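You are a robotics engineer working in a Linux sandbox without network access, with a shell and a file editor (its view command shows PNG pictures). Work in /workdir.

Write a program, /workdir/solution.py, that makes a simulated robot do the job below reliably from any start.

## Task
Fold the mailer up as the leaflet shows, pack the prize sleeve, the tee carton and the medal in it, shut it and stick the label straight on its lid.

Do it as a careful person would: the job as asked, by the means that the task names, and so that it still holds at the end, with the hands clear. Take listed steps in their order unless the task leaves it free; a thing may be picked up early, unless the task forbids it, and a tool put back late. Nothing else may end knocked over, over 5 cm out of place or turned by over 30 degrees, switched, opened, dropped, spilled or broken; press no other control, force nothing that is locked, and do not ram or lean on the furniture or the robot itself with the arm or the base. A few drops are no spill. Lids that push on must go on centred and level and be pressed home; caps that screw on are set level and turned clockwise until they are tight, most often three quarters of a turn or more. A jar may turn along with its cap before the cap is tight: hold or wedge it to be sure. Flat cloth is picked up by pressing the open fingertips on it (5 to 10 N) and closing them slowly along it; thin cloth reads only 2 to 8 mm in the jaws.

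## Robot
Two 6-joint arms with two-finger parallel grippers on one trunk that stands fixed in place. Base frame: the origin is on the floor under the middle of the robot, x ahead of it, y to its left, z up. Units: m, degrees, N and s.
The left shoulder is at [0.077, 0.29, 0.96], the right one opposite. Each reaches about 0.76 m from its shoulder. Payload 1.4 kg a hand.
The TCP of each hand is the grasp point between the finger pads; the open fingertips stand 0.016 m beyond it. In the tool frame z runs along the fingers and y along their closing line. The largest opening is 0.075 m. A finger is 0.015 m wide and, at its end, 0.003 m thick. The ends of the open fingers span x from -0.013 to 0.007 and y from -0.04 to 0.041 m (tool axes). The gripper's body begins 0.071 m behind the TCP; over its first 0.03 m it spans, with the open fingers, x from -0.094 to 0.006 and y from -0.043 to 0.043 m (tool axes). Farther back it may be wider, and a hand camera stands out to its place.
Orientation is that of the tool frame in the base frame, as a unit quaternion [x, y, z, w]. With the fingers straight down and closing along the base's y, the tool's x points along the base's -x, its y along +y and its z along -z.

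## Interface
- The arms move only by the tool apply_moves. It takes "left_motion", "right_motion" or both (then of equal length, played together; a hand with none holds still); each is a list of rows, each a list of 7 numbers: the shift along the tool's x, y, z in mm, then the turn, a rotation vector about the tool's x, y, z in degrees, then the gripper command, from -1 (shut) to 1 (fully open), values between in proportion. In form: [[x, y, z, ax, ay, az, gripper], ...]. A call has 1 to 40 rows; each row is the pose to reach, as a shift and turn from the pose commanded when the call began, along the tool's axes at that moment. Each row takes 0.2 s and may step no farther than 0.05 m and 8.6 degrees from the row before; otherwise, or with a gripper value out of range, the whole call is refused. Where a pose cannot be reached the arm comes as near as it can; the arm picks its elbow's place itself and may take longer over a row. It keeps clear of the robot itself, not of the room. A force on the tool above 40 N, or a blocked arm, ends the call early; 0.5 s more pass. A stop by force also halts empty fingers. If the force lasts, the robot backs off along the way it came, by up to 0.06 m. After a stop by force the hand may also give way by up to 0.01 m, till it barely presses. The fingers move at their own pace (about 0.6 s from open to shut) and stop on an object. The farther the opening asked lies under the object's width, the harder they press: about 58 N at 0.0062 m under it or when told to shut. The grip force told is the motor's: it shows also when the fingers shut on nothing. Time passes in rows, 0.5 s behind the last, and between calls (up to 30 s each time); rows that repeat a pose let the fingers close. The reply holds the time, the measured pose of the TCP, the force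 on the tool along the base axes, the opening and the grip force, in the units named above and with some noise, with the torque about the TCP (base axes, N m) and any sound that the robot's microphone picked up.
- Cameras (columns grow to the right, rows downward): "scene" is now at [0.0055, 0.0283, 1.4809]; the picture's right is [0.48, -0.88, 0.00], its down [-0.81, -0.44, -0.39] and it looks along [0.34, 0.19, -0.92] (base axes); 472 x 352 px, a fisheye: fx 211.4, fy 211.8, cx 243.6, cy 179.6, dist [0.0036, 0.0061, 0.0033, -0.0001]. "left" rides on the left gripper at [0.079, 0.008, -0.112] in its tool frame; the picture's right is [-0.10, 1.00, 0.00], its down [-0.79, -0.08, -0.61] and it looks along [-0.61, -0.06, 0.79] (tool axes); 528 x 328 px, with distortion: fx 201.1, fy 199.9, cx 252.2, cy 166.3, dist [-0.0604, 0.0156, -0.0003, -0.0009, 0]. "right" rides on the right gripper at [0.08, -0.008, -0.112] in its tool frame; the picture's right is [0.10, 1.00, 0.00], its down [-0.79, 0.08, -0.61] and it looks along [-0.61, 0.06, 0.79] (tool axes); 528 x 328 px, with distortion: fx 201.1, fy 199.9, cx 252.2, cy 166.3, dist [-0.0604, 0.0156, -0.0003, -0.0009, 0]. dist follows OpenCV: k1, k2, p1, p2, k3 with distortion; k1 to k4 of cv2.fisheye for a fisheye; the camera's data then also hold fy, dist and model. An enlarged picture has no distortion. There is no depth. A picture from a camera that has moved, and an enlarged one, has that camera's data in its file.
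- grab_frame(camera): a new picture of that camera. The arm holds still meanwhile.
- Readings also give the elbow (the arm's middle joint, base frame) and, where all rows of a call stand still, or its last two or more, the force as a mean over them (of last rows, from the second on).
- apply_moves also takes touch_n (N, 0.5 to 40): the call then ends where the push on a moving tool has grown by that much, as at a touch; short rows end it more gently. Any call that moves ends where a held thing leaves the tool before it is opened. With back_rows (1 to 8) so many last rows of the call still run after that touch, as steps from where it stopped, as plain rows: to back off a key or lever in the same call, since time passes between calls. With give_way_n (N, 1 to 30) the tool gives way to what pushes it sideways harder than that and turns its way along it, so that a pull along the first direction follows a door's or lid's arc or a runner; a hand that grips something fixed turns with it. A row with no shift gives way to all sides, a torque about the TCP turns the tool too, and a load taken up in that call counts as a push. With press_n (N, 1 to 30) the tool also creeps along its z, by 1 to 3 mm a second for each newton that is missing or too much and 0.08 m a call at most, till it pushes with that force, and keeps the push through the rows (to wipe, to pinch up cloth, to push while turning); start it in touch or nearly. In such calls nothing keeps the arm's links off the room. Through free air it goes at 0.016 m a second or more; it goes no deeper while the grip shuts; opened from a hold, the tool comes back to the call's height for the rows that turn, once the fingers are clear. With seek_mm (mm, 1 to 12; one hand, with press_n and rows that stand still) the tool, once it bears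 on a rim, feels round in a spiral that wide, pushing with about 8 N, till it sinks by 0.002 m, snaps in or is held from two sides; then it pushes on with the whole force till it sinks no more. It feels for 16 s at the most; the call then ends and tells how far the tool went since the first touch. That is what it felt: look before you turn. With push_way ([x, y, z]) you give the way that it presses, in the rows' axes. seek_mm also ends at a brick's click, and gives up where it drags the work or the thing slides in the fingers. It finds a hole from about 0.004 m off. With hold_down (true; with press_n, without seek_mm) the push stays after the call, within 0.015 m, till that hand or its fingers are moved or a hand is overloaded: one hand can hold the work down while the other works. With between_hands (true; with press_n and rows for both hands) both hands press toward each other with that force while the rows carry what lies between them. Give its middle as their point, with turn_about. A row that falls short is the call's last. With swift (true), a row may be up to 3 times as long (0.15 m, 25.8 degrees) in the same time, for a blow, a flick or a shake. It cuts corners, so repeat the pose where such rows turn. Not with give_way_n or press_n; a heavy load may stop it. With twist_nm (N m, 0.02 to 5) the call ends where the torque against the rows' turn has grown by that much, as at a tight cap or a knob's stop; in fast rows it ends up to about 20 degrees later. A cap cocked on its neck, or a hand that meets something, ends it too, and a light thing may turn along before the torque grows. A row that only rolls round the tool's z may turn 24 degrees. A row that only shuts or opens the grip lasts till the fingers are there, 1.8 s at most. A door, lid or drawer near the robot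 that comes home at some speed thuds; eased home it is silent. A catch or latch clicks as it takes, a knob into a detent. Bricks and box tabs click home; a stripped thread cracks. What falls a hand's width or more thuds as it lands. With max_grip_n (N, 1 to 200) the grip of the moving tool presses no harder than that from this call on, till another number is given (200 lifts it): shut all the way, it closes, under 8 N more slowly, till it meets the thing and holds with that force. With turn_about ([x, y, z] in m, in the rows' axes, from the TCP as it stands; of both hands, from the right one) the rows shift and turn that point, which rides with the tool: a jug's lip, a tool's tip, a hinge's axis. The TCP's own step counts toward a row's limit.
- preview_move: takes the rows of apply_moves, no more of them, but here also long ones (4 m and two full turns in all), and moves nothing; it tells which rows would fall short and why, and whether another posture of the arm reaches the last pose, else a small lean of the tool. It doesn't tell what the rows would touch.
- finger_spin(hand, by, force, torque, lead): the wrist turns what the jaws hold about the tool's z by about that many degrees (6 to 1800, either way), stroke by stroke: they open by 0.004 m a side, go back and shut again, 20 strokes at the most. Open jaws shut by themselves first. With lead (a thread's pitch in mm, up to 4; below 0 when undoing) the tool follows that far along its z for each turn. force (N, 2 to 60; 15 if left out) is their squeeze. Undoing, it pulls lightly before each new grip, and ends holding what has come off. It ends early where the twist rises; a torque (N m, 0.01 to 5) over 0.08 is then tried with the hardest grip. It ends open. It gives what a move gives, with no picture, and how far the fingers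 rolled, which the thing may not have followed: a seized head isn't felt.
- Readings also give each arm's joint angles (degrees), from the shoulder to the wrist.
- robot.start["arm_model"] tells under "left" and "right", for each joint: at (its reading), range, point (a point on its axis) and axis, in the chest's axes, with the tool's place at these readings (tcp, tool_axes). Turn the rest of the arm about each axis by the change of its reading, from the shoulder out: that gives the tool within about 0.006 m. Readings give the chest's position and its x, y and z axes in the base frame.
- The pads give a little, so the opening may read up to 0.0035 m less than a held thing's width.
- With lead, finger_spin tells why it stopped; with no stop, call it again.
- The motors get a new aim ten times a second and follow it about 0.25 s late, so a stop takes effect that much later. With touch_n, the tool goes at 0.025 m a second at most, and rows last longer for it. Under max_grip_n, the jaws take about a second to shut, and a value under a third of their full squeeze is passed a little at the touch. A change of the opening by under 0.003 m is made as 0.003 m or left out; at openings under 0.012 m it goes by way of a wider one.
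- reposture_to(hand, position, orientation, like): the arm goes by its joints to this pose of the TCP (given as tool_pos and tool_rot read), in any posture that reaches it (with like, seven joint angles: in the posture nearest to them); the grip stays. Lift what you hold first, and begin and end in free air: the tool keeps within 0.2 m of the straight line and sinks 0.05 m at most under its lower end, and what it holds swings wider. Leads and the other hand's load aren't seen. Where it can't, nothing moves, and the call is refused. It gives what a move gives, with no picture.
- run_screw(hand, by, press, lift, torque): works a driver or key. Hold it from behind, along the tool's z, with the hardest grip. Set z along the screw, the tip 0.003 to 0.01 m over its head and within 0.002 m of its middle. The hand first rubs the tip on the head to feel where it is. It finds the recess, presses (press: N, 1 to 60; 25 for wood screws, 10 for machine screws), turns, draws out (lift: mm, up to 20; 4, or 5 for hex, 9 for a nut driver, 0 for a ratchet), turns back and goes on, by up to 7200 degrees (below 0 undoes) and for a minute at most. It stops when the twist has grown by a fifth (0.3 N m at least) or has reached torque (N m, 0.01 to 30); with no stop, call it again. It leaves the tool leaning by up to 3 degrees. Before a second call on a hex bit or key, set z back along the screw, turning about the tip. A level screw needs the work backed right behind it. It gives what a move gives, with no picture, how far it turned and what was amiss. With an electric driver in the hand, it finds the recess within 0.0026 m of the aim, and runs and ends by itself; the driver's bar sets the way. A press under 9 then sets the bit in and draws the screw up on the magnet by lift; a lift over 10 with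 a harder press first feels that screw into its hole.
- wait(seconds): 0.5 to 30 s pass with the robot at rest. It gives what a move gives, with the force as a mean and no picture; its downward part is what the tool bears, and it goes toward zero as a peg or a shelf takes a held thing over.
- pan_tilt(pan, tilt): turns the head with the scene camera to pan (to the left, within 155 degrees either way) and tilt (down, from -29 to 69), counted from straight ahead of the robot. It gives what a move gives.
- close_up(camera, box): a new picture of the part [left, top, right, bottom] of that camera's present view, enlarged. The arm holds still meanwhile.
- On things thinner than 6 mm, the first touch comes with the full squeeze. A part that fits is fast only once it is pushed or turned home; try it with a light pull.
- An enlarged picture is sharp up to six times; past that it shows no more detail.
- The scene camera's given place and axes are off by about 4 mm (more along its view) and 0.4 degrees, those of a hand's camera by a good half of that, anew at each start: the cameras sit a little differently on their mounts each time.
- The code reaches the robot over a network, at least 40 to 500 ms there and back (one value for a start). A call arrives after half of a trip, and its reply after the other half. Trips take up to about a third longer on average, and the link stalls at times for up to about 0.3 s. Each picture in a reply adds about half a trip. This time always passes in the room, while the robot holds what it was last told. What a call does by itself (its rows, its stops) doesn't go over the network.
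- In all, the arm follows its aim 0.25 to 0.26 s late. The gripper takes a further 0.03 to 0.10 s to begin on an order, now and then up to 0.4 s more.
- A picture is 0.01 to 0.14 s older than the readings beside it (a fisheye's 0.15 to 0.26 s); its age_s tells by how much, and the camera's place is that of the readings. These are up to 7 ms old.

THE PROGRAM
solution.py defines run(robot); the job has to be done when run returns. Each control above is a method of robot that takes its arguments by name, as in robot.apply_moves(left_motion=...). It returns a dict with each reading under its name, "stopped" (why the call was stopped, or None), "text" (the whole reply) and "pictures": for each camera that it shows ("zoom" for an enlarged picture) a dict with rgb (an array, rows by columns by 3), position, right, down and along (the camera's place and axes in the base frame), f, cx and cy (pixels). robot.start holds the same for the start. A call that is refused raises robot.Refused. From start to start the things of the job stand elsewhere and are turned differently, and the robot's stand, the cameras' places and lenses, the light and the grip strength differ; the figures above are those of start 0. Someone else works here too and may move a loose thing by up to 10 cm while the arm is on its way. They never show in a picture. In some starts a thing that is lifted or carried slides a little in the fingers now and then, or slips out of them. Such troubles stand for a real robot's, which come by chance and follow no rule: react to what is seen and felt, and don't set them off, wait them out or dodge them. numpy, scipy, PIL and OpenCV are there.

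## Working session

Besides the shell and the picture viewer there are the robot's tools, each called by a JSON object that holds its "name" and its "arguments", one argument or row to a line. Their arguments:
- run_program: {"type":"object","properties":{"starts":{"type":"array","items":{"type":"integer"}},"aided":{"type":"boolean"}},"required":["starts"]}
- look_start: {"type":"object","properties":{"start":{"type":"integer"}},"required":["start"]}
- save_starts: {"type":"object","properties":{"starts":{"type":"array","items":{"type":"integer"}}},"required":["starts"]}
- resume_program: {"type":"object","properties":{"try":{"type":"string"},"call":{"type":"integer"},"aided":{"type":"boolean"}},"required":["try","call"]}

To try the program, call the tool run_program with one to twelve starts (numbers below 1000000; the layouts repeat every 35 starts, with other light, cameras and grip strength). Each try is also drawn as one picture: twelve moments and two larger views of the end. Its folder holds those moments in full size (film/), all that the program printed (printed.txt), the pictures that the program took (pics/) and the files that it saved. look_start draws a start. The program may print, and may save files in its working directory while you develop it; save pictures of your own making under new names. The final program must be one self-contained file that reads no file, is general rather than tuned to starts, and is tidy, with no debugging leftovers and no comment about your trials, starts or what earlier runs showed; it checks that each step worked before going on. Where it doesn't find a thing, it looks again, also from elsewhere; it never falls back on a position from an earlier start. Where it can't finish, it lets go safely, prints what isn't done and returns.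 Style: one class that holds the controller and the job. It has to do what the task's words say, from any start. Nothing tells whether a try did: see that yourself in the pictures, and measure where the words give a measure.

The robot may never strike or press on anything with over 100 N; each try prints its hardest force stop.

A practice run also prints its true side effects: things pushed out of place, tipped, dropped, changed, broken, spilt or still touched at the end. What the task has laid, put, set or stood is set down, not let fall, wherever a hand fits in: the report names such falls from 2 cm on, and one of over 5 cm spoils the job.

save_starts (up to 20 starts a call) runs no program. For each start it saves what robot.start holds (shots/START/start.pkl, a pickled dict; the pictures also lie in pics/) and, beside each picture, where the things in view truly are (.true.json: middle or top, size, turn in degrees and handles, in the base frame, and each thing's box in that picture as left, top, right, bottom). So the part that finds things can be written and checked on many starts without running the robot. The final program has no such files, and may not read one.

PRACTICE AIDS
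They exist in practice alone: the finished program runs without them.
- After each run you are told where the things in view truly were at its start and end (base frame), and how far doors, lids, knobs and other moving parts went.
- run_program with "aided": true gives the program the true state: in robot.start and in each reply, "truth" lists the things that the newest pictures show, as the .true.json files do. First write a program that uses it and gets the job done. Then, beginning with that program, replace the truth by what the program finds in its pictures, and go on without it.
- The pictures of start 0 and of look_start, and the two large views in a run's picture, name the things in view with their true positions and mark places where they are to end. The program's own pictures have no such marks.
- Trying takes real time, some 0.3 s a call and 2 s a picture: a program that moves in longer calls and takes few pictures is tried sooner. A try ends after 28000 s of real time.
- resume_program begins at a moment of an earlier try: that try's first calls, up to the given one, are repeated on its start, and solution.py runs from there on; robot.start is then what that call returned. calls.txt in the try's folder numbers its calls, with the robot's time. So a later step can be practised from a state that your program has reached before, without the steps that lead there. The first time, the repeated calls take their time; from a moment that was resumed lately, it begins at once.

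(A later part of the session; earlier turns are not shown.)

```bash
cd /workdir; cat src/d_control.py src/e_calib.py src/f_look.py src/g_plan.py
```

```text
class MailerJob:
    """The arms' controller and the job. A step that goes wrong raises RuntimeError and is tried again."""

    FRICTION = np.array([0.15, 0.25, 0.3, 0.22, 0.22, 0.2])  # degrees by which each joint trails its command
    AMPLE = 9.0  # ease beyond this is of no further use
    LEVER = np.array([1, 1, 2.5])  # mm that a unit of a place's x, y and yaw counts for

    def __init__(self, robot):
        self.robot, self.reply = robot, robot.start
        self.errors = {hand: ERROR_MEAN.copy() for hand in HANDS}
        self.sent = {hand: self.read(hand) for hand in HANDS}
        self.joints = {hand: inverse(hand, *self.sent[hand]) for hand in HANDS}
        self.aim = {hand: (*self.actual(hand), self.width(hand), np.array(TIP), np.zeros(3)) for hand in HANDS}
        self.heading = {hand: np.zeros(6) for hand in HANDS}
        self.scene, self.scene_error = None, np.zeros(6)
        self.box, self.things, self.stations, self.packed = None, {}, {}, []
        self.folds = {crease(panel, hand): 0.0 for panel in list(PANELS)[1:] for hand in HANDS}
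        self.edge, self.leaflet = None, None

    # ------------------------------------------------------------ readings

    def call(self, control, **arguments):
        reply = getattr(self.robot, control)(**arguments)
        if 'left_tool_pos' in reply:
            self.reply = reply
        return reply

    def read(self, hand):
        tool = Rotation.from_quat(self.reply[f'{hand}_tool_rot']).as_matrix()
        return np.array(self.reply[f'{hand}_tool_pos']) * 1000 - TABLE, tool

    def width(self, hand):
        return self.reply[f'{hand}_width'] * 1000

    def error(self, hand, q, count=ARM_ERRORS):
        return error_basis(hand, q)[:, :count] @ self.errors[hand][:count]

    def actual(self, hand):
        tcp, tool = self.read(hand)
        error = self.error(hand, inverse(hand, tcp, tool))
        return tcp + error[:3], matrix_of(error[3:]) @ tool

    def where(self, hand, tip=TIP, place=None):
        """Where a point of the tool is, in the frame that the hand's poses are given in."""
        tcp, tool = self.actual(hand)
        point = tcp + tool @ np.multiply(tip, (1, SIDE[hand], 1))
        return to_local(self.box if place is None else place, point) * (SIDE[hand], 1, 1)

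    def spheres(self, hand, q=None, load=()):
        """Balls that make up the hand, its load and its arm."""
        tcp, tool, pivots, _ = forward(hand, inverse(hand, *self.actual(hand)) if q is None else q)
        centres, radii = hand_spheres(self.width(hand))
        arm = through(pivots[1:5], 50)
        girth = np.where(np.minimum(norm(arm - pivots[2]), norm(arm - pivots[4]) + 60) < 110, 65, 50)
        return np.vstack([[*centres, *load] @ tool.T + tcp, arm]), np.r_[radii, [0] * len(load), girth]

    def robot_spheres(self):
        centres, radii = (np.concatenate(part) for part in zip(*map(self.spheres, HANDS)))
        return centres, radii + np.minimum(0.15 * radii + 4, 8)

    # ------------------------------------------------------------ motion

    def joints_for(self, hand, tcp, tool, tip, force):
        """Joint command that truly puts the tool at a pose and has its soft joints push with a force."""
        q = nearest_joints(hand, tcp, tool, tip)
        for _ in range(2):
            error = self.error(hand, q)
            q = nearest_joints(hand, tcp - error[:3], matrix_of(-error[3:]) @ tool, tip)
        tcp, tool, pivots, axes = forward(hand, q)
        q += np.cross(axes, tcp + tool @ tip - pivots) @ force / STIFFNESS
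        return nearest_joints(hand, *forward(hand, q)[:2], tip)

    def rows_for(self, aims, step, swing):
        """Joint commands and openings that take each hand straight through its aims, all hands in step."""
        rows = {hand: [] for hand in aims}
        for goals in zip(*aims.values()):
            legs = {hand: (self.aim[hand], goal) for hand, goal in zip(aims, goals)}
            count = max(max(norm(b[0] - a[0]) / step, norm(vector_of(a[1].T @ b[1])) / swing, norm(b[4] - a[4]) / 6)
                        for a, b in legs.values())
            for hand, (a, b) in legs.items():
                for share in np.linspace(0, 1, int(count) + 2)[1:]:
                    tcp, _, width, tip, force = (p + (q - p) * share for p, q in zip(a, b))
                    tool = a[1] @ matrix_of(vector_of(a[1].T @ b[1]) * share)
                    rows[hand].append((self.joints_for(hand, tcp, tool, tip, force), width))
                self.aim[hand] = b
        return rows

    def motion(self, hand, rows):
        """Tool poses to send for these rows, with a lead for the joints' friction."""
        poses = []
        for q, width in rows:
            self.heading[hand] = np.clip(self.heading[hand] + (q - self.joints[hand]) * 5, -1, 1)
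            self.joints[hand] = q
            poses.append((*forward(hand, q + self.FRICTION * self.heading[hand])[:2], width))
        return poses

    def send(self, rows, hold=0, **options):
        """Play rows in as many calls as they need. A stop drops both hands' commands, so both are sent anew."""
        queue, cuts = {hand: self.motion(hand, part + part[-1:] * hold) for hand, part in rows.items()}, 0
        while any(queue.values()):
            origin, motions, taken = dict(self.sent), {hand: [] for hand in queue}, []
            for index, poses in enumerate(zip(*queue.values())):
                legs = {hand: (*self.sent[hand], tcp - self.sent[hand][0], vector_of(self.sent[hand][1].T @ tool), width)
                        for hand, (tcp, tool, width) in zip(queue, poses)}
                count = 1 + int(max(max(norm(leg[2]) / 49, norm(leg[3]) / 8.5) for leg in legs.values()))
                if len(taken) + count > 40:
                    break
                taken += [index] * count
                for hand, (tcp, tool, shift, swing, width) in legs.items():
                    for share in np.linspace(0, 1, count + 1)[1:]:
                        self.sent[hand] = tcp + shift * share, tool @ matrix_of(swing * share)
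                        motions[hand].append(np.r_[(self.sent[hand][0] - origin[hand][0]) @ origin[hand][1],
                                                   vector_of(origin[hand][1].T @ self.sent[hand][1]),
                                                   np.clip(width / 37.5 - 1, -1, 1)].tolist())
            reply = self.call('apply_moves', **{f'{hand}_motion': motions[hand] for hand in queue}, **options)
            row = re.search(r'(?:stopped in|as the arm can:) row (\d+)', reply['text'])
            if row or reply['stopped']:
                cuts += 1
                self.sent.update({hand: self.read(hand) for hand in (HANDS if reply['stopped'] else queue)})
                short = max(map(float, re.findall(r'would meet[^;]*; short by ([\d.]+) m', reply['text'])), default=0)
                if cuts > 4 or short > 0.02 or (reply['stopped'] and 'left the tool' not in reply['text']):
                    raise RuntimeError(f'a move was cut short ({reply["stopped"] or "out of reach"})')
                length = max(map(len, queue.values()))
                for hand in set(HANDS) - set(queue):
                    queue[hand] = self.motion(hand, [(self.joints[hand], self.aim[hand][2])]) * length
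            done = taken[min(int(row[1]), len(taken)) - 1 if row else -1] + 1
            queue = {hand: poses[done - bool(reply['stopped']):] for hand, poses in queue.items()}

    def move(self, hand, *poses, place=None, step=30, swing=8, **options):
        """Take a hand through poses in straight lines."""
        place = self.box if place is None else place
        self.send(self.rows_for({hand: [placed(hand, pose, place) for pose in poses]}, step, swing), **options)

    def route(self, hand, goal, load):
        """A way through joint space to the goal that keeps hand and load off everything on the table."""
        start, others = inverse(hand, *self.aim[hand][:2]), self.spheres(OTHER[hand])
        card = cKDTree(outline_points(mailer_solids(self.box, self.folds))) if self.box is not None else None

        def cost(keys):
            path = through([start, *keys, goal], 4)
            tcp, tool = (np.array(part) for part in zip(*(forward(hand, q)[:2] for q in path)))
            centres, radii = (np.concatenate(part) for part in zip(*(self.spheres(hand, q, load) for q in path)))
            gaps = [centres[:, 2], self.room(centres, self.things), (norm(centres[:, None] - others[0]) - 1.35 * others[1]).min(1)]
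            gaps += [card.query(centres)[0] - 4] if card else []
            crowding = np.maximum(18 + radii - np.min(gaps, 0), 0) ** 2
            return len(path) + crowding.sum() / 10 + np.maximum(-reach_margin(hand, tcp, tool), 0).sum() * 10

        options = [[]]
        if cost([]) > np.max(abs(goal - start)) / 4 + 8:
            ends, random = [forward(hand, q)[:2] for q in (start, goal)], np.random.default_rng(0)
            for _ in range(40):
                detour = random.uniform((-90, -40, 0), (30, 160, 140)) * (1, -SIDE[hand], 1)
                options.append([inverse(hand, tcp + detour * random.uniform(0.1, 1, 3), tool) for tcp, tool in ends])
        return through([start, *min(options, key=cost), goal], 12)

    def travel(self, hand, pose, place=None, load=()):
        """Take a hand to a pose through free air; load holds points of what it carries, in tool axes."""
        aim = placed(hand, pose, self.box if place is None else place)
        if norm(aim[0] - self.aim[hand][0]) + norm(vector_of(aim[1].T @ self.aim[hand][1])) + abs(aim[2] - self.aim[hand][2]) < 1:
            return
        path = self.route(hand, inverse(hand, *aim[:2]), load)
        self.send(self.rows_for({hand: [(*forward(hand, q)[:2], *aim[2:]) for q in path]}, 48, 8.3), hold=1,
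                  max_grip_n=GENTLE if len(load) else FIRM)
        if norm(self.read(hand)[0] - self.sent[hand][0]) > 8:  # the robot's idea of the command has parted from ours
            self.sent[hand] = self.read(hand)
            self.move(hand, pose, place=place, hold=1)

    def park(self, *hands):
        for hand in hands:
            self.travel(hand, PARKED, ROBOT)

    def wait(self, seconds):
        self.call('wait', seconds=seconds)

    # ------------------------------------------------------------ pictures

    def camera(self, source, picture):
        """A picture with its camera's place corrected."""
        if source == 'scene':
            pivot, error = picture['position'] * 1000 - TABLE, self.scene_error
        else:
            pivot, error = self.read(source)[0], self.error(source, inverse(source, *self.read(source)), None)
        rot = matrix_of(error[3:])
        position = pivot + error[:3] + rot @ (picture['position'] * 1000 - TABLE - pivot)
        axes = {axis: rot @ picture[axis] for axis in ('right', 'down', 'along')}
        return dict(picture, position=(position + TABLE) / 1000, **axes)

    def view(self, source, points, margin, pitch=1.0):
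        """A new top view around these points, from the scene camera (enlarged) or a hand's camera."""
        picture = self.scene if source == 'scene' else self.call('grab_frame', camera=source)['pictures'][source]
        camera = self.camera(source, picture)
        flat = shadow(camera['position'] * 1000 - TABLE, points)
        flat = np.clip(flat, np.min(points, 0)[:2] - 150, np.max(points, 0)[:2] + 150)
        low, high = flat.min(0) - margin, flat.max(0) + margin
        if source == 'scene':
            pixels = project(camera, [(x, y, 0) for x in np.linspace(low[0], high[0], 3) for y in (low[1], high[1])])
            box = np.clip([pixels.min(0), pixels.max(0) + 1], 0, picture['rgb'].shape[1::-1]).astype(int)
            camera = self.camera(source, self.call('close_up', camera=source, box=box.ravel().tolist())['pictures']['zoom'])
        view = top_view(camera, (low + high) / 2, np.max(high - low) / 2, pitch, self.robot_spheres())
        return self.on_table(view) if source == 'scene' else view

    def on_table(self, view):
        """A scene view less the leaflet and the floor."""
        if self.leaflet:
            steps = np.arange(len(view.seen)) * view.pitch
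            grid = np.stack(np.meshgrid(view.corner[0] + steps, view.corner[1] + steps), -1)
            view.seen[(sample(*self.leaflet, grid) < 4) | (grid[..., 0] < self.edge - 4)] = 0
        return view

    # ------------------------------------------------------------ calibration

    def camera_error(self, view, pivot, spread):
        """Shift and turn of a camera that lay its view on the flat blank, their covariance, and how well they do."""
        blank = mailer_solids(self.box, {})

        def seen(error):
            rot = matrix_of(error[3:])
            return [[((face - pivot - error[:3]) @ rot + pivot, printed) for face, printed in solid] for solid in blank]

        return fit(view, colour_map(view, 'mailer'), seen, np.zeros(6), spread, (30, 20, 12, 7, 4, 2.5, 1.5))

    def calibration_poses(self, hand, count):
        """Poses well above the things from which the hand sees the blank and that tell most about the arm."""
        random, (centres, radii) = np.random.default_rng(0), hand_spheres(75)
        blank = to_world(self.box, [(x * s, y, 0) for s in (-1, 1) for x, y in ((200, 0), (110, -95), (115, 160), (55, 245))])
        middle = to_local(ROBOT, blank.mean(0)) * (SIDE[hand], 1, 1)
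        options = []
        for _ in range(2500):
            rot = facing(*random.uniform((-170, -35, -25), (20, 45, 45)))
            pose = Pose(middle + random.uniform((-80, -160, 90), (200, 60, 150)), rot, 75)
            tcp, tool = placed(hand, pose, ROBOT)[:2]
            balls = centres @ tool.T + tcp
            x, y, z = ((blank - tcp) @ tool - CAMERA_MOUNT).T
            ahead, upward = 0.79 * z - 0.61 * x, 0.79 * x + 0.61 * z
            in_view = (abs(y) < 1.25 * ahead) & (abs(upward) < 0.8 * ahead) & (upward + 0.8 * abs(y) > 0.15 * ahead)
            if in_view.sum() >= 5 and reach_margin(hand, tcp, tool) > 7 and (balls[:, 2] - radii).min() > 88 \
                    and (self.room(balls, {}) - radii).min() > 30:
                options.append((pose, error_basis(hand, inverse(hand, tcp, tool))))
        chosen, covariance, noise = [], np.diag(ERROR_SPREAD ** 2), np.diag([1, 1, 1, 0.06, 0.06, 0.06])
        for _ in range(min(count, len(options))):
            pose, basis = options.pop(np.argmax([np.linalg.det(b @ covariance @ b.T + noise) for _, b in options]))
            covariance -= covariance @ basis.T @ np.linalg.solve(basis @ covariance @ basis.T + noise, basis @ covariance)
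            chosen.append(pose)
        return sorted(chosen, key=lambda pose: atan(pose.rot[0, 0], -pose.rot[1, 0]))

    def calibrate(self, hand):
        """Learn the arm's errors from its camera's views of the flat blank."""
        information = np.diag(ERROR_SPREAD ** -2)
        evidence, used, before = information @ ERROR_MEAN, 0, self.box
        for pose in self.calibration_poses(hand, 9):
            self.travel(hand, pose, ROBOT)
            view = self.view(hand, outline_points(mailer_solids(self.box, {})), 40)
            basis = error_basis(hand, inverse(hand, *self.read(hand)))
            expected = basis @ self.errors[hand]
            error, covariance, matched = self.camera_error(view, self.read(hand)[0] + expected[:3], [20] * 3 + [6] * 3)
            if matched > 0.6:
                weight = basis.T @ np.linalg.inv(covariance + np.diag([0.4] * 3 + [0.12] * 3) ** 2)
                information, evidence = information + weight @ basis, evidence + weight @ (expected + error)
                self.errors[hand], used = np.linalg.solve(information, evidence), used + 1
        self.park(hand)
        self.watch()
        if used < 5 or norm((self.box - before) * (1, 1, 3)) > 3:
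            raise RuntimeError('the blank was not seen well, or was moved meanwhile')

    # ------------------------------------------------------------ finding things

    def overview(self):
        """Top view of the whole table."""
        self.scene = self.call('grab_frame', camera='scene')['pictures']['scene']
        return self.on_table(top_view(self.camera('scene', self.scene), MIDDLE, 640, 3, self.robot_spheres()))

    def find_table(self):
        """Find the table's near edge and map the distance to the leaflet."""
        view = self.overview()
        share = (np.maximum(colour_map(view, 'table'), colour_map(view, 'mailer')) * view.seen).sum(0) / (view.seen.sum(0) + 1)
        ahead = view.corner[0] + np.arange(len(share)) * view.pitch
        self.edge = ahead[np.argmax(np.convolve(share, [1] * 5 + [-1] * 5, 'same') * (ahead > 100))]
        white = binary_fill_holes(np.pad(colour_map(view, 'leaflet') * view.seen > 0.5, ((0, 0), (0, 1)), 'maximum'))
        white = cv2.morphologyEx(np.uint8(white[:, :-1] & (ahead > self.edge)), cv2.MORPH_OPEN, disc(view, 36))
        if not white.any():
            raise RuntimeError('the leaflet was not found')
        self.leaflet = view, np.maximum(distance_transform_edt(1 - white) * view.pitch - 6, 0)

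    def measure(self, name, near, source='scene', **lie):
        """The place of a prize or the label near a spot, or None."""
        solids = partial(thing_solids, name, **lie)
        view = self.view(source, outline_points(solids(near)), 50)
        colour = colour_map(view, name)
        place = search(view, colour, solids, near, near[2] + np.arange(-90, 90, 6), 2)
        place, covariance, matched = fit(view, colour, solids, place, (10, 10, 10), (5, 3, 2))
        return place if matched > 0.55 and np.diag(covariance).max() < 2 else None

    def find(self, name):
        """Measure a thing where it was; else look over the whole table, at last with the hands out of the way."""
        for attempt in range(name not in self.things, 3):
            near = self.things.get(name)
            if attempt:
                self.park(*HANDS[:2 * attempt - 2])
                view = self.overview()
                near = search(view, colour_map(view, name), lambda place: thing_solids(name, place), MIDDLE, range(-180, 0, 20), 2)
            place = self.measure(name, near)
            if place is not None:
                self.things[name] = place
                return place
        raise RuntimeError(f'the {name} was not found')

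    def find_block(self):
        """Measure the label and the block that it lies on; the label's free end is its frame's -y."""
        if 'block' in self.things:
            self.things['label'] = np.r_[to_world(self.things['block'], -BLOCK_BEHIND_LABEL)[:2], self.things['block'][2]]
        try:
            label = self.find('label')
        finally:
            self.things.pop('label', None)
        label[2] = wrap(label[2] + 90, 180) - 90
        self.things['block'] = np.r_[to_world(label, BLOCK_BEHIND_LABEL)[:2], label[2]]
        return label

    def watch(self, doubts=None):
        """Measure the mailer's place and folds; doubts give a range for each fold that is not known roughly."""
        names = list(self.folds)

        def solids(values):
            return mailer_solids(values[:3], dict(self.folds, **dict(zip(names, values[3:]))))

        for attempt in range(3):
            near = self.box
            if attempt or near is None:
                view = self.overview()
                near = search(view, colour_map(view, 'mailer'), solids, MIDDLE, range(-180, 180, 8), 4)
            view = self.view('scene', outline_points(solids(near)), 45)
            colour = colour_map(view, 'mailer')
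            near = search(view, colour, solids, near, near[2] + np.arange(-24, 25, 4), 4)
            near = fit(view, colour, solids, near, (20, 20, 10), (10, 5, 3))[0]
            values = [*near, *likely_folds(view, colour, near, self.folds, doubts or {}).values()]
            values, covariance, self.matched = fit(view, colour, solids, values, [5, 5, 3] + [3] * len(names), (5, 3, 2))
            if self.matched > 0.45 and np.diag(covariance)[:3].max() < 2:
                self.box, self.folds = values[:3], dict(zip(names, values[3:]))
                return
        raise RuntimeError('the mailer was not recognised')

    # ------------------------------------------------------------ planning

    def room(self, points, things):
        """Distance from each point to the leaflet or the nearest of these things."""
        gaps = [sample(*self.leaflet, np.clip(points, -600, 1100)) if self.leaflet else np.full(points.shape[:-1], np.inf)]
        return np.min(gaps + [cuboid_distance(place, SIZES[name], points) for name, place in things.items() if name in SIZES], 0)

    def fixtures(self):
        return {'block': self.things['block']}

    def ease(self, hand, poses, places, things):
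        """How easily the hand takes all the poses at each place; below zero it cannot, or would touch something."""
        places = np.reshape(places, (-1, 3))
        ease = np.full(len(places), self.AMPLE)
        for pose in poses:
            live, (centres, radii) = ease > -self.AMPLE, hand_spheres(pose.width)
            tcp, tool, _, tip, _ = placed(hand, pose, places[live])
            gap = (self.room(tcp[:, None] + centres @ tool.swapaxes(1, 2), things) - radii).min(1)
            if pose.at[2] < 5:  # fingers that bear on the table need it under them
                gap = np.minimum(gap, (tcp + tool @ TIP)[:, 0] - abs(tool[:, 0, 1]) * pose.width / 2 - self.edge - 4)
            ease[live] = np.min([ease[live], reach_margin(hand, tcp, tool), gap / 2], 0)
        return ease

    def box_ease(self, folds, places):
        """The like for the mailer, which must stay off the fixtures and on the table."""
        places = np.reshape(places, (-1, 1, 3))
        points = to_world(places, outline_points(mailer_solids((0, 0, 0), folds), 35))
        gaps = [self.room(points, self.fixtures()).min(1), points[..., 0].min(1) - max(self.edge - 80, STAND[0]),
                places[:, 0, 0] - self.edge - 65]
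        return np.minimum(np.min(gaps, 0) / 2, self.AMPLE)

    def hold_ease(self, station, places, things):
        """The ease of each way to hold the mailer at each place, with regard to the working arm too."""
        (hand, work), = STATIONS[station].work.items()
        places, holder = np.reshape(places, (-1, 3)), OTHER[hand]
        worker = np.array([arm_points(hand, *placed(hand, pose, places)[:2]) for pose in work])

        def spare(pose):
            apart = norm(worker[:, :, None] - arm_points(holder, *placed(holder, pose, places)[:2])[:, :, None])
            return (apart - ARM_GUARD - ARM_GUARD[:, None]).min((0, 2, 3)) / 3

        return np.array([np.min([self.ease(holder, poses, places, things), *map(spare, poses)], 0)
                         for poses in STATIONS[station].holds])

    def best_hold(self, station, place, things):
        return STATIONS[station].holds[self.hold_ease(station, place, things).argmax()]

    def fitness(self, station, places):
        """How well each place suits a station, in terms of ease."""
        (folds, work, holds), places = STATIONS[station], np.reshape(places, (-1, 3))
        tests = [partial(self.box_ease, folds)] + [partial(self.ease, *part, things=self.fixtures()) for part in work.items()]
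        tests += [lambda at: self.hold_ease(station, at, self.fixtures()).max(0)] * bool(holds)
        lack = np.zeros(len(places))
        for test in tests:
            live = lack < max(1.5 * self.AMPLE, lack.min() + 1)
            lack[live] = np.hypot(lack[live], self.AMPLE - test(places[live]))
        return self.AMPLE - lack

    def apart(self, a, b):
        return norm(wrap(np.subtract(a, b), np.array([1e4, 1e4, 360])) * self.LEVER)

    def way(self, start, goal, folds):
        """Places that lead the mailer from one place to another, turning either way and round what is between."""
        def cost(places):
            return len(places) + np.sum((self.AMPLE - self.box_ease(folds, places)) ** 2) / 4

        def path(swing, detour):
            keys = np.linspace(start, (*goal[:2], start[2] + swing), 5)[[0, 1, 3, 4]] + np.outer([0, 1, 1, 0], detour)
            return np.array([start, *through(keys * self.LEVER, 12) / self.LEVER])

        swing = wrap(goal[2] - start[2])
        swings = [swing, swing - np.copysign(360, swing)][:1 + (abs(swing) > 90)]
        return min((path(swing, (x, y, 0)) for swing in swings for x in (0, -25, 25, 50) for y in (0, 40, -40, 80, 130)), key=cost)

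    def plan(self):
        """Choose where the mailer stands for each part of the work, so that it is slid little."""
        grid = np.array(list(product(range(300, 541, 15), range(-120, 301, 20), range(-138, 1, 6))), float)
        trails, costs = [[self.box]], 0
        for station in STATIONS:
            fitness = self.fitness(station, grid)
            good = np.argsort(self.apart(grid, (410, 60, -70)) / 1000 - fitness)[:800]
            far = self.apart(grid[good, None], [trail[-1] for trail in trails])
            total = costs + far / 100 + (far > 0) - fitness[good, None]
            trails, costs = [trails[i] + [place] for i, place in zip(total.argmin(1), grid[good])], total.min(1)
        self.stations = dict(zip(STATIONS, trails[costs.argmin()][1:]))

    def used_space(self, first):
        """Balls that hold the mailer and the hands from a station on, as far as they come near the table."""
        place, folds, points, balls = self.box, self.folds, [], []
        for station, goal in list(self.stations.items())[list(STATIONS).index(first):]:
            points.extend(to_world(self.way(place, goal, folds)[:, None], outline_points(mailer_solids((0, 0, 0), folds), 30)))
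            place, (folds, work, holds) = goal, STATIONS[station]
            for hand in HANDS if holds else work:
                for pose in work.get(hand) or self.best_hold(station, place, self.fixtures()):
                    (tcp, tool), (centres, radii) = placed(hand, pose, place)[:2], hand_spheres(pose.width)
                    balls.append(np.c_[tcp + centres @ tool.T, radii])
        balls = np.vstack(balls + [np.insert(np.vstack(points), 3, 5, axis=1)])
        return balls[balls[:, 2] - balls[:, 3] < 70]
```

```bash
cd /workdir; cat src/h_hands.py; cat src/z_dev.py
```

```text
    # ------------------------------------------------------------ taking and letting go

    def check_place(self):
        view = self.view('scene', outline_points(mailer_solids(self.box, self.folds)), 45, 2)
        astray = (colour_map(view, 'mailer') - render(view, mailer_solids(self.box, self.folds), 1)) * view.seen
        if cv2.erode(np.uint8(astray > 0.5), disc(view, 6)).sum() > 40:
            raise RuntimeError('the mailer was moved')

    def approach(self, hand, pose):
        """Bring a hand near the mailer, and see that the mailer has stayed where it was meanwhile."""
        self.travel(hand, pose)
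        self.check_place()

    def clamp(self, hand, pose, thickness=CARD, newtons=FIRM, place=None):
        """Shut the jaws at a pose, on something of that thickness."""
        self.move(hand, pose, place=place, step=8, hold=2 if newtons > 50 else 5, max_grip_n=newtons)
        self.check_grip(hand, thickness)

    def check_grip(self, hand, thickness=CARD):
        if abs(self.width(hand) - thickness) > 1.7 + thickness / 15:
            raise RuntimeError(f'the {hand} hand holds {self.width(hand):.1f} mm instead of {thickness} mm')

    def take(self, hand, pose, opening=36, back=32, rise=45, **grip):
        ready = shifted(pose, back=back, width=opening)
        self.approach(hand, shifted(ready, rise * Z))
        self.move(hand, ready, shifted(pose, width=opening), step=20, hold=1)
        self.clamp(hand, pose, **grip)

    def draw_off(self, hand, opening=24, back=32, rise=50):
        """Stop pushing, open the jaws where they are and draw them back."""
        tcp, tool, width, tip, _ = self.aim[hand]
        opening, off = max(opening, width), tcp - back * tool[:, 2]
        keys = [(tcp, width), (tcp, opening), (tcp, opening), (off + 0.35 * rise * Z, opening), (off + rise * Z, opening)]
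        self.send(self.rows_for({hand: [(at, tool, jaws, tip, np.zeros(3)) for at, jaws in keys]}, 25, 8))

    def release(self, hand, *way):
        self.draw_off(hand, *way)
        self.park(hand)

    def let_go(self):
        """Free both hands from whatever they are at, first the one that is not holding the work."""
        for hand in sorted(HANDS, key=lambda hand: norm(self.aim[hand][4])) * 3:
            if norm(self.actual(hand)[0] - placed(hand, PARKED, ROBOT)[0]) > 20:
                self.aim[hand] = (*self.actual(hand), self.width(hand), self.aim[hand][3], np.zeros(3))
                with suppress(RuntimeError, self.robot.Refused):
                    self.release(hand, min(self.width(hand) + 20, 75))

    def hold_flat(self, hand, station):
        """Bring the blank to a station and hold it down by this hand's side panel."""
        self.stage(station)
        pose, = self.best_hold(station, self.box, self.things)
        self.approach(hand, shifted(pose, 70 * Z))
        self.move(hand, shifted(pose, 10 * Z), shifted(pose, 5 * Z), pose, shifted(pose, force=down(3)), shifted(pose, force=down(12)))

    # ------------------------------------------------------------ moving the mailer and the prizes

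    def push(self, places):
        """Slide the flat blank through these places under the fingertips of both hands."""
        middles, swings = to_world(places, 15 * Y), places[:, 2] - (places[0, 2] + places[-1, 2]) / 2
        frames, aims = np.c_[middles[:, :2], swings - 90], {}
        for hand in HANDS:
            options = [Pose(100 * X, facing(camera, ahead, 15), 0) for camera in (-50, -90) for ahead in (10, -5, 25)]
            pose = max(options, key=lambda pose: self.ease(hand, [pose], frames, self.things).min())
            self.travel(hand, shifted(pose, 70 * Z), frames[0])
            path = [placed(hand, pose, frame) for frame in frames]
            steps = np.diff([aim[0] for aim in path], axis=0)
            pushes = [(*aim[:4], down(5) + 3 * step / (norm(step) + 1)) for aim, step in zip(path[1:], steps)]
            landing = [shifted(pose, height * Z) for height in (70, 40, 15, 8, 3, 0)] + [shifted(pose, force=down(5))] * 2
            aims[hand] = [placed(hand, pose, frames[0]) for pose in landing] + pushes + pushes[-1:] \
                + [placed(hand, pose, frames[-1]) for pose in landing[::-1]]
        self.check_place()
        self.send(self.rows_for(aims, 31, 8))
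        self.park(*HANDS)

    def carry(self, hand, poses, station):
        """Slide the mailer to a station by a panel in the jaws, while the hand goes through the poses."""
        places = self.way(self.box, self.stations[station], self.folds)
        count = max(len(places), len(poses))
        aims = [placed(hand, poses[(i + 1) * (len(poses) - 1) // count], places[(i + 1) * (len(places) - 1) // count]) for i in range(count)]
        self.send(self.rows_for({hand: aims}, 14, 5), hold=2)
        self.box = self.stations[station].copy()
        self.check_grip(hand)

    def at_station(self, station):
        here, there = self.fitness(station, [self.box, self.stations[station]])
        far = self.apart(self.box, self.stations[station])
        return far < 12 or (far < 45 and here > there - 3.5)

    def stage(self, station):
        """Bring the mailer to a station, with the prizes out of the way."""
        self.clear_way(station)
        for _ in range(7):
            if self.at_station(station):
                return
            places = self.way(self.box, self.stations[station], self.folds)
            if self.folds['front'] < 45:
                strokes = int(np.ptp(places[:, 2]) // 62) + 1
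                self.push(places[:len(places) // strokes + 1])
            else:
                hand = max(HANDS, key=lambda hand: self.ease(hand, [HOLD_FRONT], places, self.things).min())
                self.take(hand, HOLD_FRONT, 40)
                self.carry(hand, [HOLD_FRONT], station)
                self.release(hand, 30)
            self.box = self.box if self.folds['front'] >= 45 else places[min(len(places) // strokes, len(places) - 1)]
            self.watch()
        raise RuntimeError('the mailer could not be slid into place')

    def prize_grip(self, name, place, leans, things):
        """The easiest way to take a prize at a place: its ease, the hand, the lean and the prize's frame."""
        frames = np.add(place, np.outer(range(0, 360, 90 if name == 'medal' else 180), Z))
        things, ways = {other: at for other, at in things.items() if other != name}, []
        for hand, lean in product(HANDS, leans):
            pose = shifted(on_prize(name, lean), width=SIZES[name][0] + 24)
            ease = self.ease(hand, [pose, shifted(pose, 25 * Z, 52)], frames, things)
            ways.append((ease.max() - abs(lean - 30) / 30 - SIDE[hand] * place[1] / 1000, hand, lean, frames[ease.argmax()]))
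        return max(ways, key=lambda way: way[0])

    def pick(self, name, hand, lean, frame):
        """Lift a prize a little, or out of the box; gives its outline in tool axes."""
        pose = on_prize(name, lean)
        ready = shifted(pose, width=SIZES[name][0] + 24)
        self.travel(hand, shifted(ready, 25 * Z, 52), frame)
        seen = self.measure(name, frame, hand)
        if seen is not None and norm(seen[:2] - frame[:2]) < 14:
            frame = np.r_[(frame[:2] + seen[:2]) / 2, frame[2]]
        elif seen is not None or missing(self.view(hand, [frame * (1, 1, 0)], 90), name, frame):
            raise RuntimeError(f'the {name} was moved')
        self.move(hand, shifted(ready, 30 * Z), ready, place=frame, step=15, hold=1)
        self.clamp(hand, pose, SIZES[name][0] - 1, GENTLE, frame)
        seen = self.measure(name, frame, hand)
        if seen is not None and norm(seen[:2] - frame[:2]) > 9:
            raise RuntimeError(f'the {name} is gripped off its middle')
        self.move(hand, shifted(pose, (25 if norm(frame[:2] - self.box[:2]) > 110 else 76) * Z), place=frame)
        del self.things[name]
        tcp, tool = placed(hand, pose, frame)[:2]
        return (outline_points(thing_solids(name, frame), 30) * (1, 1, 0) - tcp) @ tool

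    def set_down(self, name, hand, poses, place, slack):
        """Take a prize through the poses, set it down at the last one and let go."""
        self.move(hand, *poses[:-1], shifted(poses[-1], 4 * Z), place=place, step=10, hold=1)
        self.check_grip(hand, SIZES[name][0] - 1)
        self.move(hand, shifted(poses[-1], force=down(1.5)), place=place, hold=2)
        self.release(hand, self.width(hand) + slack, 15, 80)

    def shift(self, name, used):
        """Put a prize on a free spot, from which it is easily packed."""
        _, hand, lean, frame = self.prize_grip(name, self.find(name), (30, 15, 45, 0, 58), self.things)
        view = self.overview()
        bare = distance_transform_edt(colour_map(view, 'table') * view.seen + render(view, thing_solids(name, frame), 1) > 0.5)
        spots = np.array(list(product(range(240, 640, 20), range(-560, 561, 20), (-120, -90, -60))), float)
        spots = spots[sample(view, bare, spots) * view.pitch > 55]
        things = {other: at for other, at in self.things.items() if other != name}
        poses = [shifted(on_prize(name, angle), by, width=75) for angle in (lean, 30) for by in (0, (0, -20, 65))]
        gaps = np.array([np.min(cuboid_distance(spot, SIZES[name], used[:, :3]) - used[:, 3]) for spot in spots])
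        gaps = np.minimum(gaps - 10, self.room(spots * (1, 1, 0), things) - 65)
        ease = np.minimum(self.ease(hand, poses, spots, dict(things, **{'open box': self.stations['packing']})), gaps / 2)
        spot = spots[np.argmax(ease - self.apart(spots, frame) / 200)]
        self.travel(hand, shifted(on_prize(name, lean), 25 * Z), spot, self.pick(name, hand, lean, frame))
        self.things[name] = spot
        self.set_down(name, hand, [on_prize(name, lean)], spot, 20)

    def clear_way(self, station):
        """Move those prizes that lie where the work goes on from this station, or that are awkward to pack."""
        loose = [name for name in PRIZES if name not in self.packed]
        view = self.overview()
        for name in loose:
            if name not in self.things or missing(view, name, self.things[name]):
                self.find(name)
        used = self.used_space(station)
        for name in sorted(loose, key=lambda name: self.things[name][0]):
            place, things = self.things[name], {**self.things, 'open box': self.stations['packing']}
            if np.min(cuboid_distance(place, SIZES[name], used[:, :3]) - used[:, 3]) < (10 if station == 'front' else 0) \
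                    or self.prize_grip(name, place, [30], things)[0] < 2:
                self.shift(name, used)



# ================================================================ development only
import pickle, time, traceback, os, zlib, base64, sys
np.set_printoptions(precision=1, suppress=True, linewidth=220)
LOG = open('log.txt', 'w')
def log(*a): print(*a, file=LOG, flush=True)
SHORT = {'front wall': 'front', 'back wall': 'back', 'lid': 'lid', 'tuck flap': 'flap'}
for _s in HANDS:
    for _k, _v in {'outer wall': 'outer', 'wall top': 'top', 'inner wall': 'inner', 'front ear': 'front ear', 'back ear': 'back ear', 'lid wing': 'wing'}.items(): SHORT[f'{_s} {_k}'] = f'{_s} {_v}'
def abbr(n): return {'front': 'F', 'back': 'B', 'lid': 'L', 'flap': 'T'}.get(n) or n[0].upper() + ''.join(w[0] for w in n.split()[1:])
class Halt(Exception): pass
class Dev(MailerJob):
    n = 0; truth = {}; index = 0; STOP = 99; TRIES = 99
    def say(self, *a): log(f'[{self.n} {self.reply["time_s"]:.0f}s]', *a)
    def call(self, control, **k):
        try: r = super().call(control, **k)
        except Exception as e:
            self.n += 1; self.say('REFUSED', str(e)[:300]); raise
        self.n += 1
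        if control in ('apply_moves', 'wait'):
            for line in r['text'].split('\n'):
                key = line.split(':')[0]
                if not (key.startswith(('time_s', 'left_', 'right_', 'chest', 'head pan', 'truth', 'stops so far')) or 'joints allow' in key): self.say('  !', self.stack(), line[:200])
            with open('moves.txt', 'a') as f:
                print(self.n, self.stack(), *(f"{h[0]} tip {self.where(h) if self.box is not None else ''} lag {self.actual(h)[0] - self.aim[h][0]} w {self.width(h):.1f} F {np.array(r[h + '_ft_force']).round()}" for h in HANDS if h + '_motion' in k), file=f)
        if r.get('pictures') and control in ('grab_frame', 'close_up'):
            self.truth = {t['name']: t for t in r.get('truth') or []}
            pic = dict(next(iter(r['pictures'].values()))); pic['rgb'] = cv2.imencode('.png', pic['rgb'][:, :, ::-1])[1]
            with open(f'p_{self.n:04d}.pkl', 'wb') as f:
                pickle.dump(dict(source=k['camera'], control=control, picture=pic, stack=self.stack(), reply={a: b for a, b in self.reply.items() if a not in ('pictures', 'arm_model', 'text')}, truth=self.truth, state=self.state(False)), f)
        return r
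    def stack(self):
        f, names = sys._getframe(), []
        while f: names.append(f.f_code.co_name); f = f.f_back
        names = [n for n in names[::-1] if hasattr(MailerJob, n) and n not in ('call', 'send', 'run', 'attempt', 'fold')]
        return '>'.join(n for n, m in zip(names, [None] + names) if n != m)
    def state(self, full=True):
        s = {k: v for k, v in self.__dict__.items() if k not in ('robot', 'reply', 'scene', 'truth', 'leaflet', 'STOP', 'TRIES')}
        if full and self.leaflet is not None:
            v = self.leaflet[0]; s['leaflet'] = (tuple(v._replace(rgb=None, seen=None)), np.uint8(np.minimum(self.leaflet[1].round(), 255)))
            s['scene'] = dict(self.scene, rgb=np.zeros_like(self.scene['rgb']))
        return s
    def restore(self, blob):
        s = pickle.loads(zlib.decompress(base64.b64decode(blob))); s['leaflet'] = View(*s['leaflet'][0]), np.float64(s['leaflet'][1]); self.__dict__.update(s)
    def true_place(self, name, d=0):
        t = self.truth.get(name)
        return t and 'centre' in t and np.array([t['centre'][0] * 1000, t['centre'][1] * 1000, t['yaw'] + d])
    def watch(self, doubts=None):
        self.doubts = doubts
        try: super().watch(doubts)
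        finally:
            T = {SHORT.get(n[7:]): t.get('now') for n, t in self.truth.items() if SHORT.get(n[7:])}; p = self.true_place('mailer')
            self.say('watch', self.box, f'm{self.matched:.2f}', '' if p is None or self.box is None else f"err {wrap(self.box - p)} tilt {self.truth['mailer']['tilt']}",
                     ' '.join(f"{abbr(n)}={a:.0f}" + (f"({T[n]:.0f})" if n in T and abs(T[n] - a) > 2.5 else '') for n, a in self.folds.items() if max(abs(a), abs(T.get(n, 0))) > 3.5))
    def measure(self, name, near, source='scene', **lie):
        self.asked = name, near, source, lie; r = super().measure(name, near, source, **lie); p = self.true_place({'sleeve': 'prize sleeve'}.get(name, name), 0 if name == 'label' else -90)
        self.say('measure', name, source, r, '' if p is None or r is None else f"err {wrap(r - p, np.array([999, 999, 90]))}"); return r
    def check_grip(self, hand, *a): self.say('grip', self.stack(), hand, f'{self.width(hand):.1f}'); super().check_grip(hand, *a)
    def plan(self): super().plan(); self.say('plan edge', self.edge, {n: f'{p} {self.fitness(n, p)[0]:.0f}' for n, p in self.stations.items()})
    def calibrate(self, hand): super().calibrate(hand); self.say('errors', hand, self.errors[hand] * np.r_[[1] * 6, [10] * 4, [1] * 11])
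    def shift(self, name, used): self.say('SHIFT', name, self.things.get(name)); super().shift(name, used); self.say('shifted to', self.things.get(name))
    def steps(self):
        def wrapped(index, name, step):
            def go():
                if index >= self.STOP: raise Halt
                self.index = index
                with open(f'ck_{self.n:04d}.b64', 'wb') as f: f.write(base64.b64encode(zlib.compress(pickle.dumps(self.state()))))
                self.say('== STEP', index, name)
                try: return step()
                except (RuntimeError, self.robot.Refused) as e:
                    self.say('FAILED', name, ':', str(e)[:150], '/', e.__context__, [f.name for f in traceback.extract_tb(e.__traceback__)][2:]); print('retry', self.n, name, ':', str(e)[:80])
                    self.TRIES -= 1
                    if self.TRIES <= 0: raise Halt
                    raise
            return go
        return {name: wrapped(i, name, step) for i, (name, step) in enumerate(super().steps().items()) if i >= self.index}
    def run(self):
        t = time.time()
        try: super().run()
        except Halt: print('halt at', self.index)
        except Exception: log(traceback.format_exc()); print(traceback.format_exc()[-400:])
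        self.say('END real', round(time.time() - t), 'cpu', round(time.process_time()))
```

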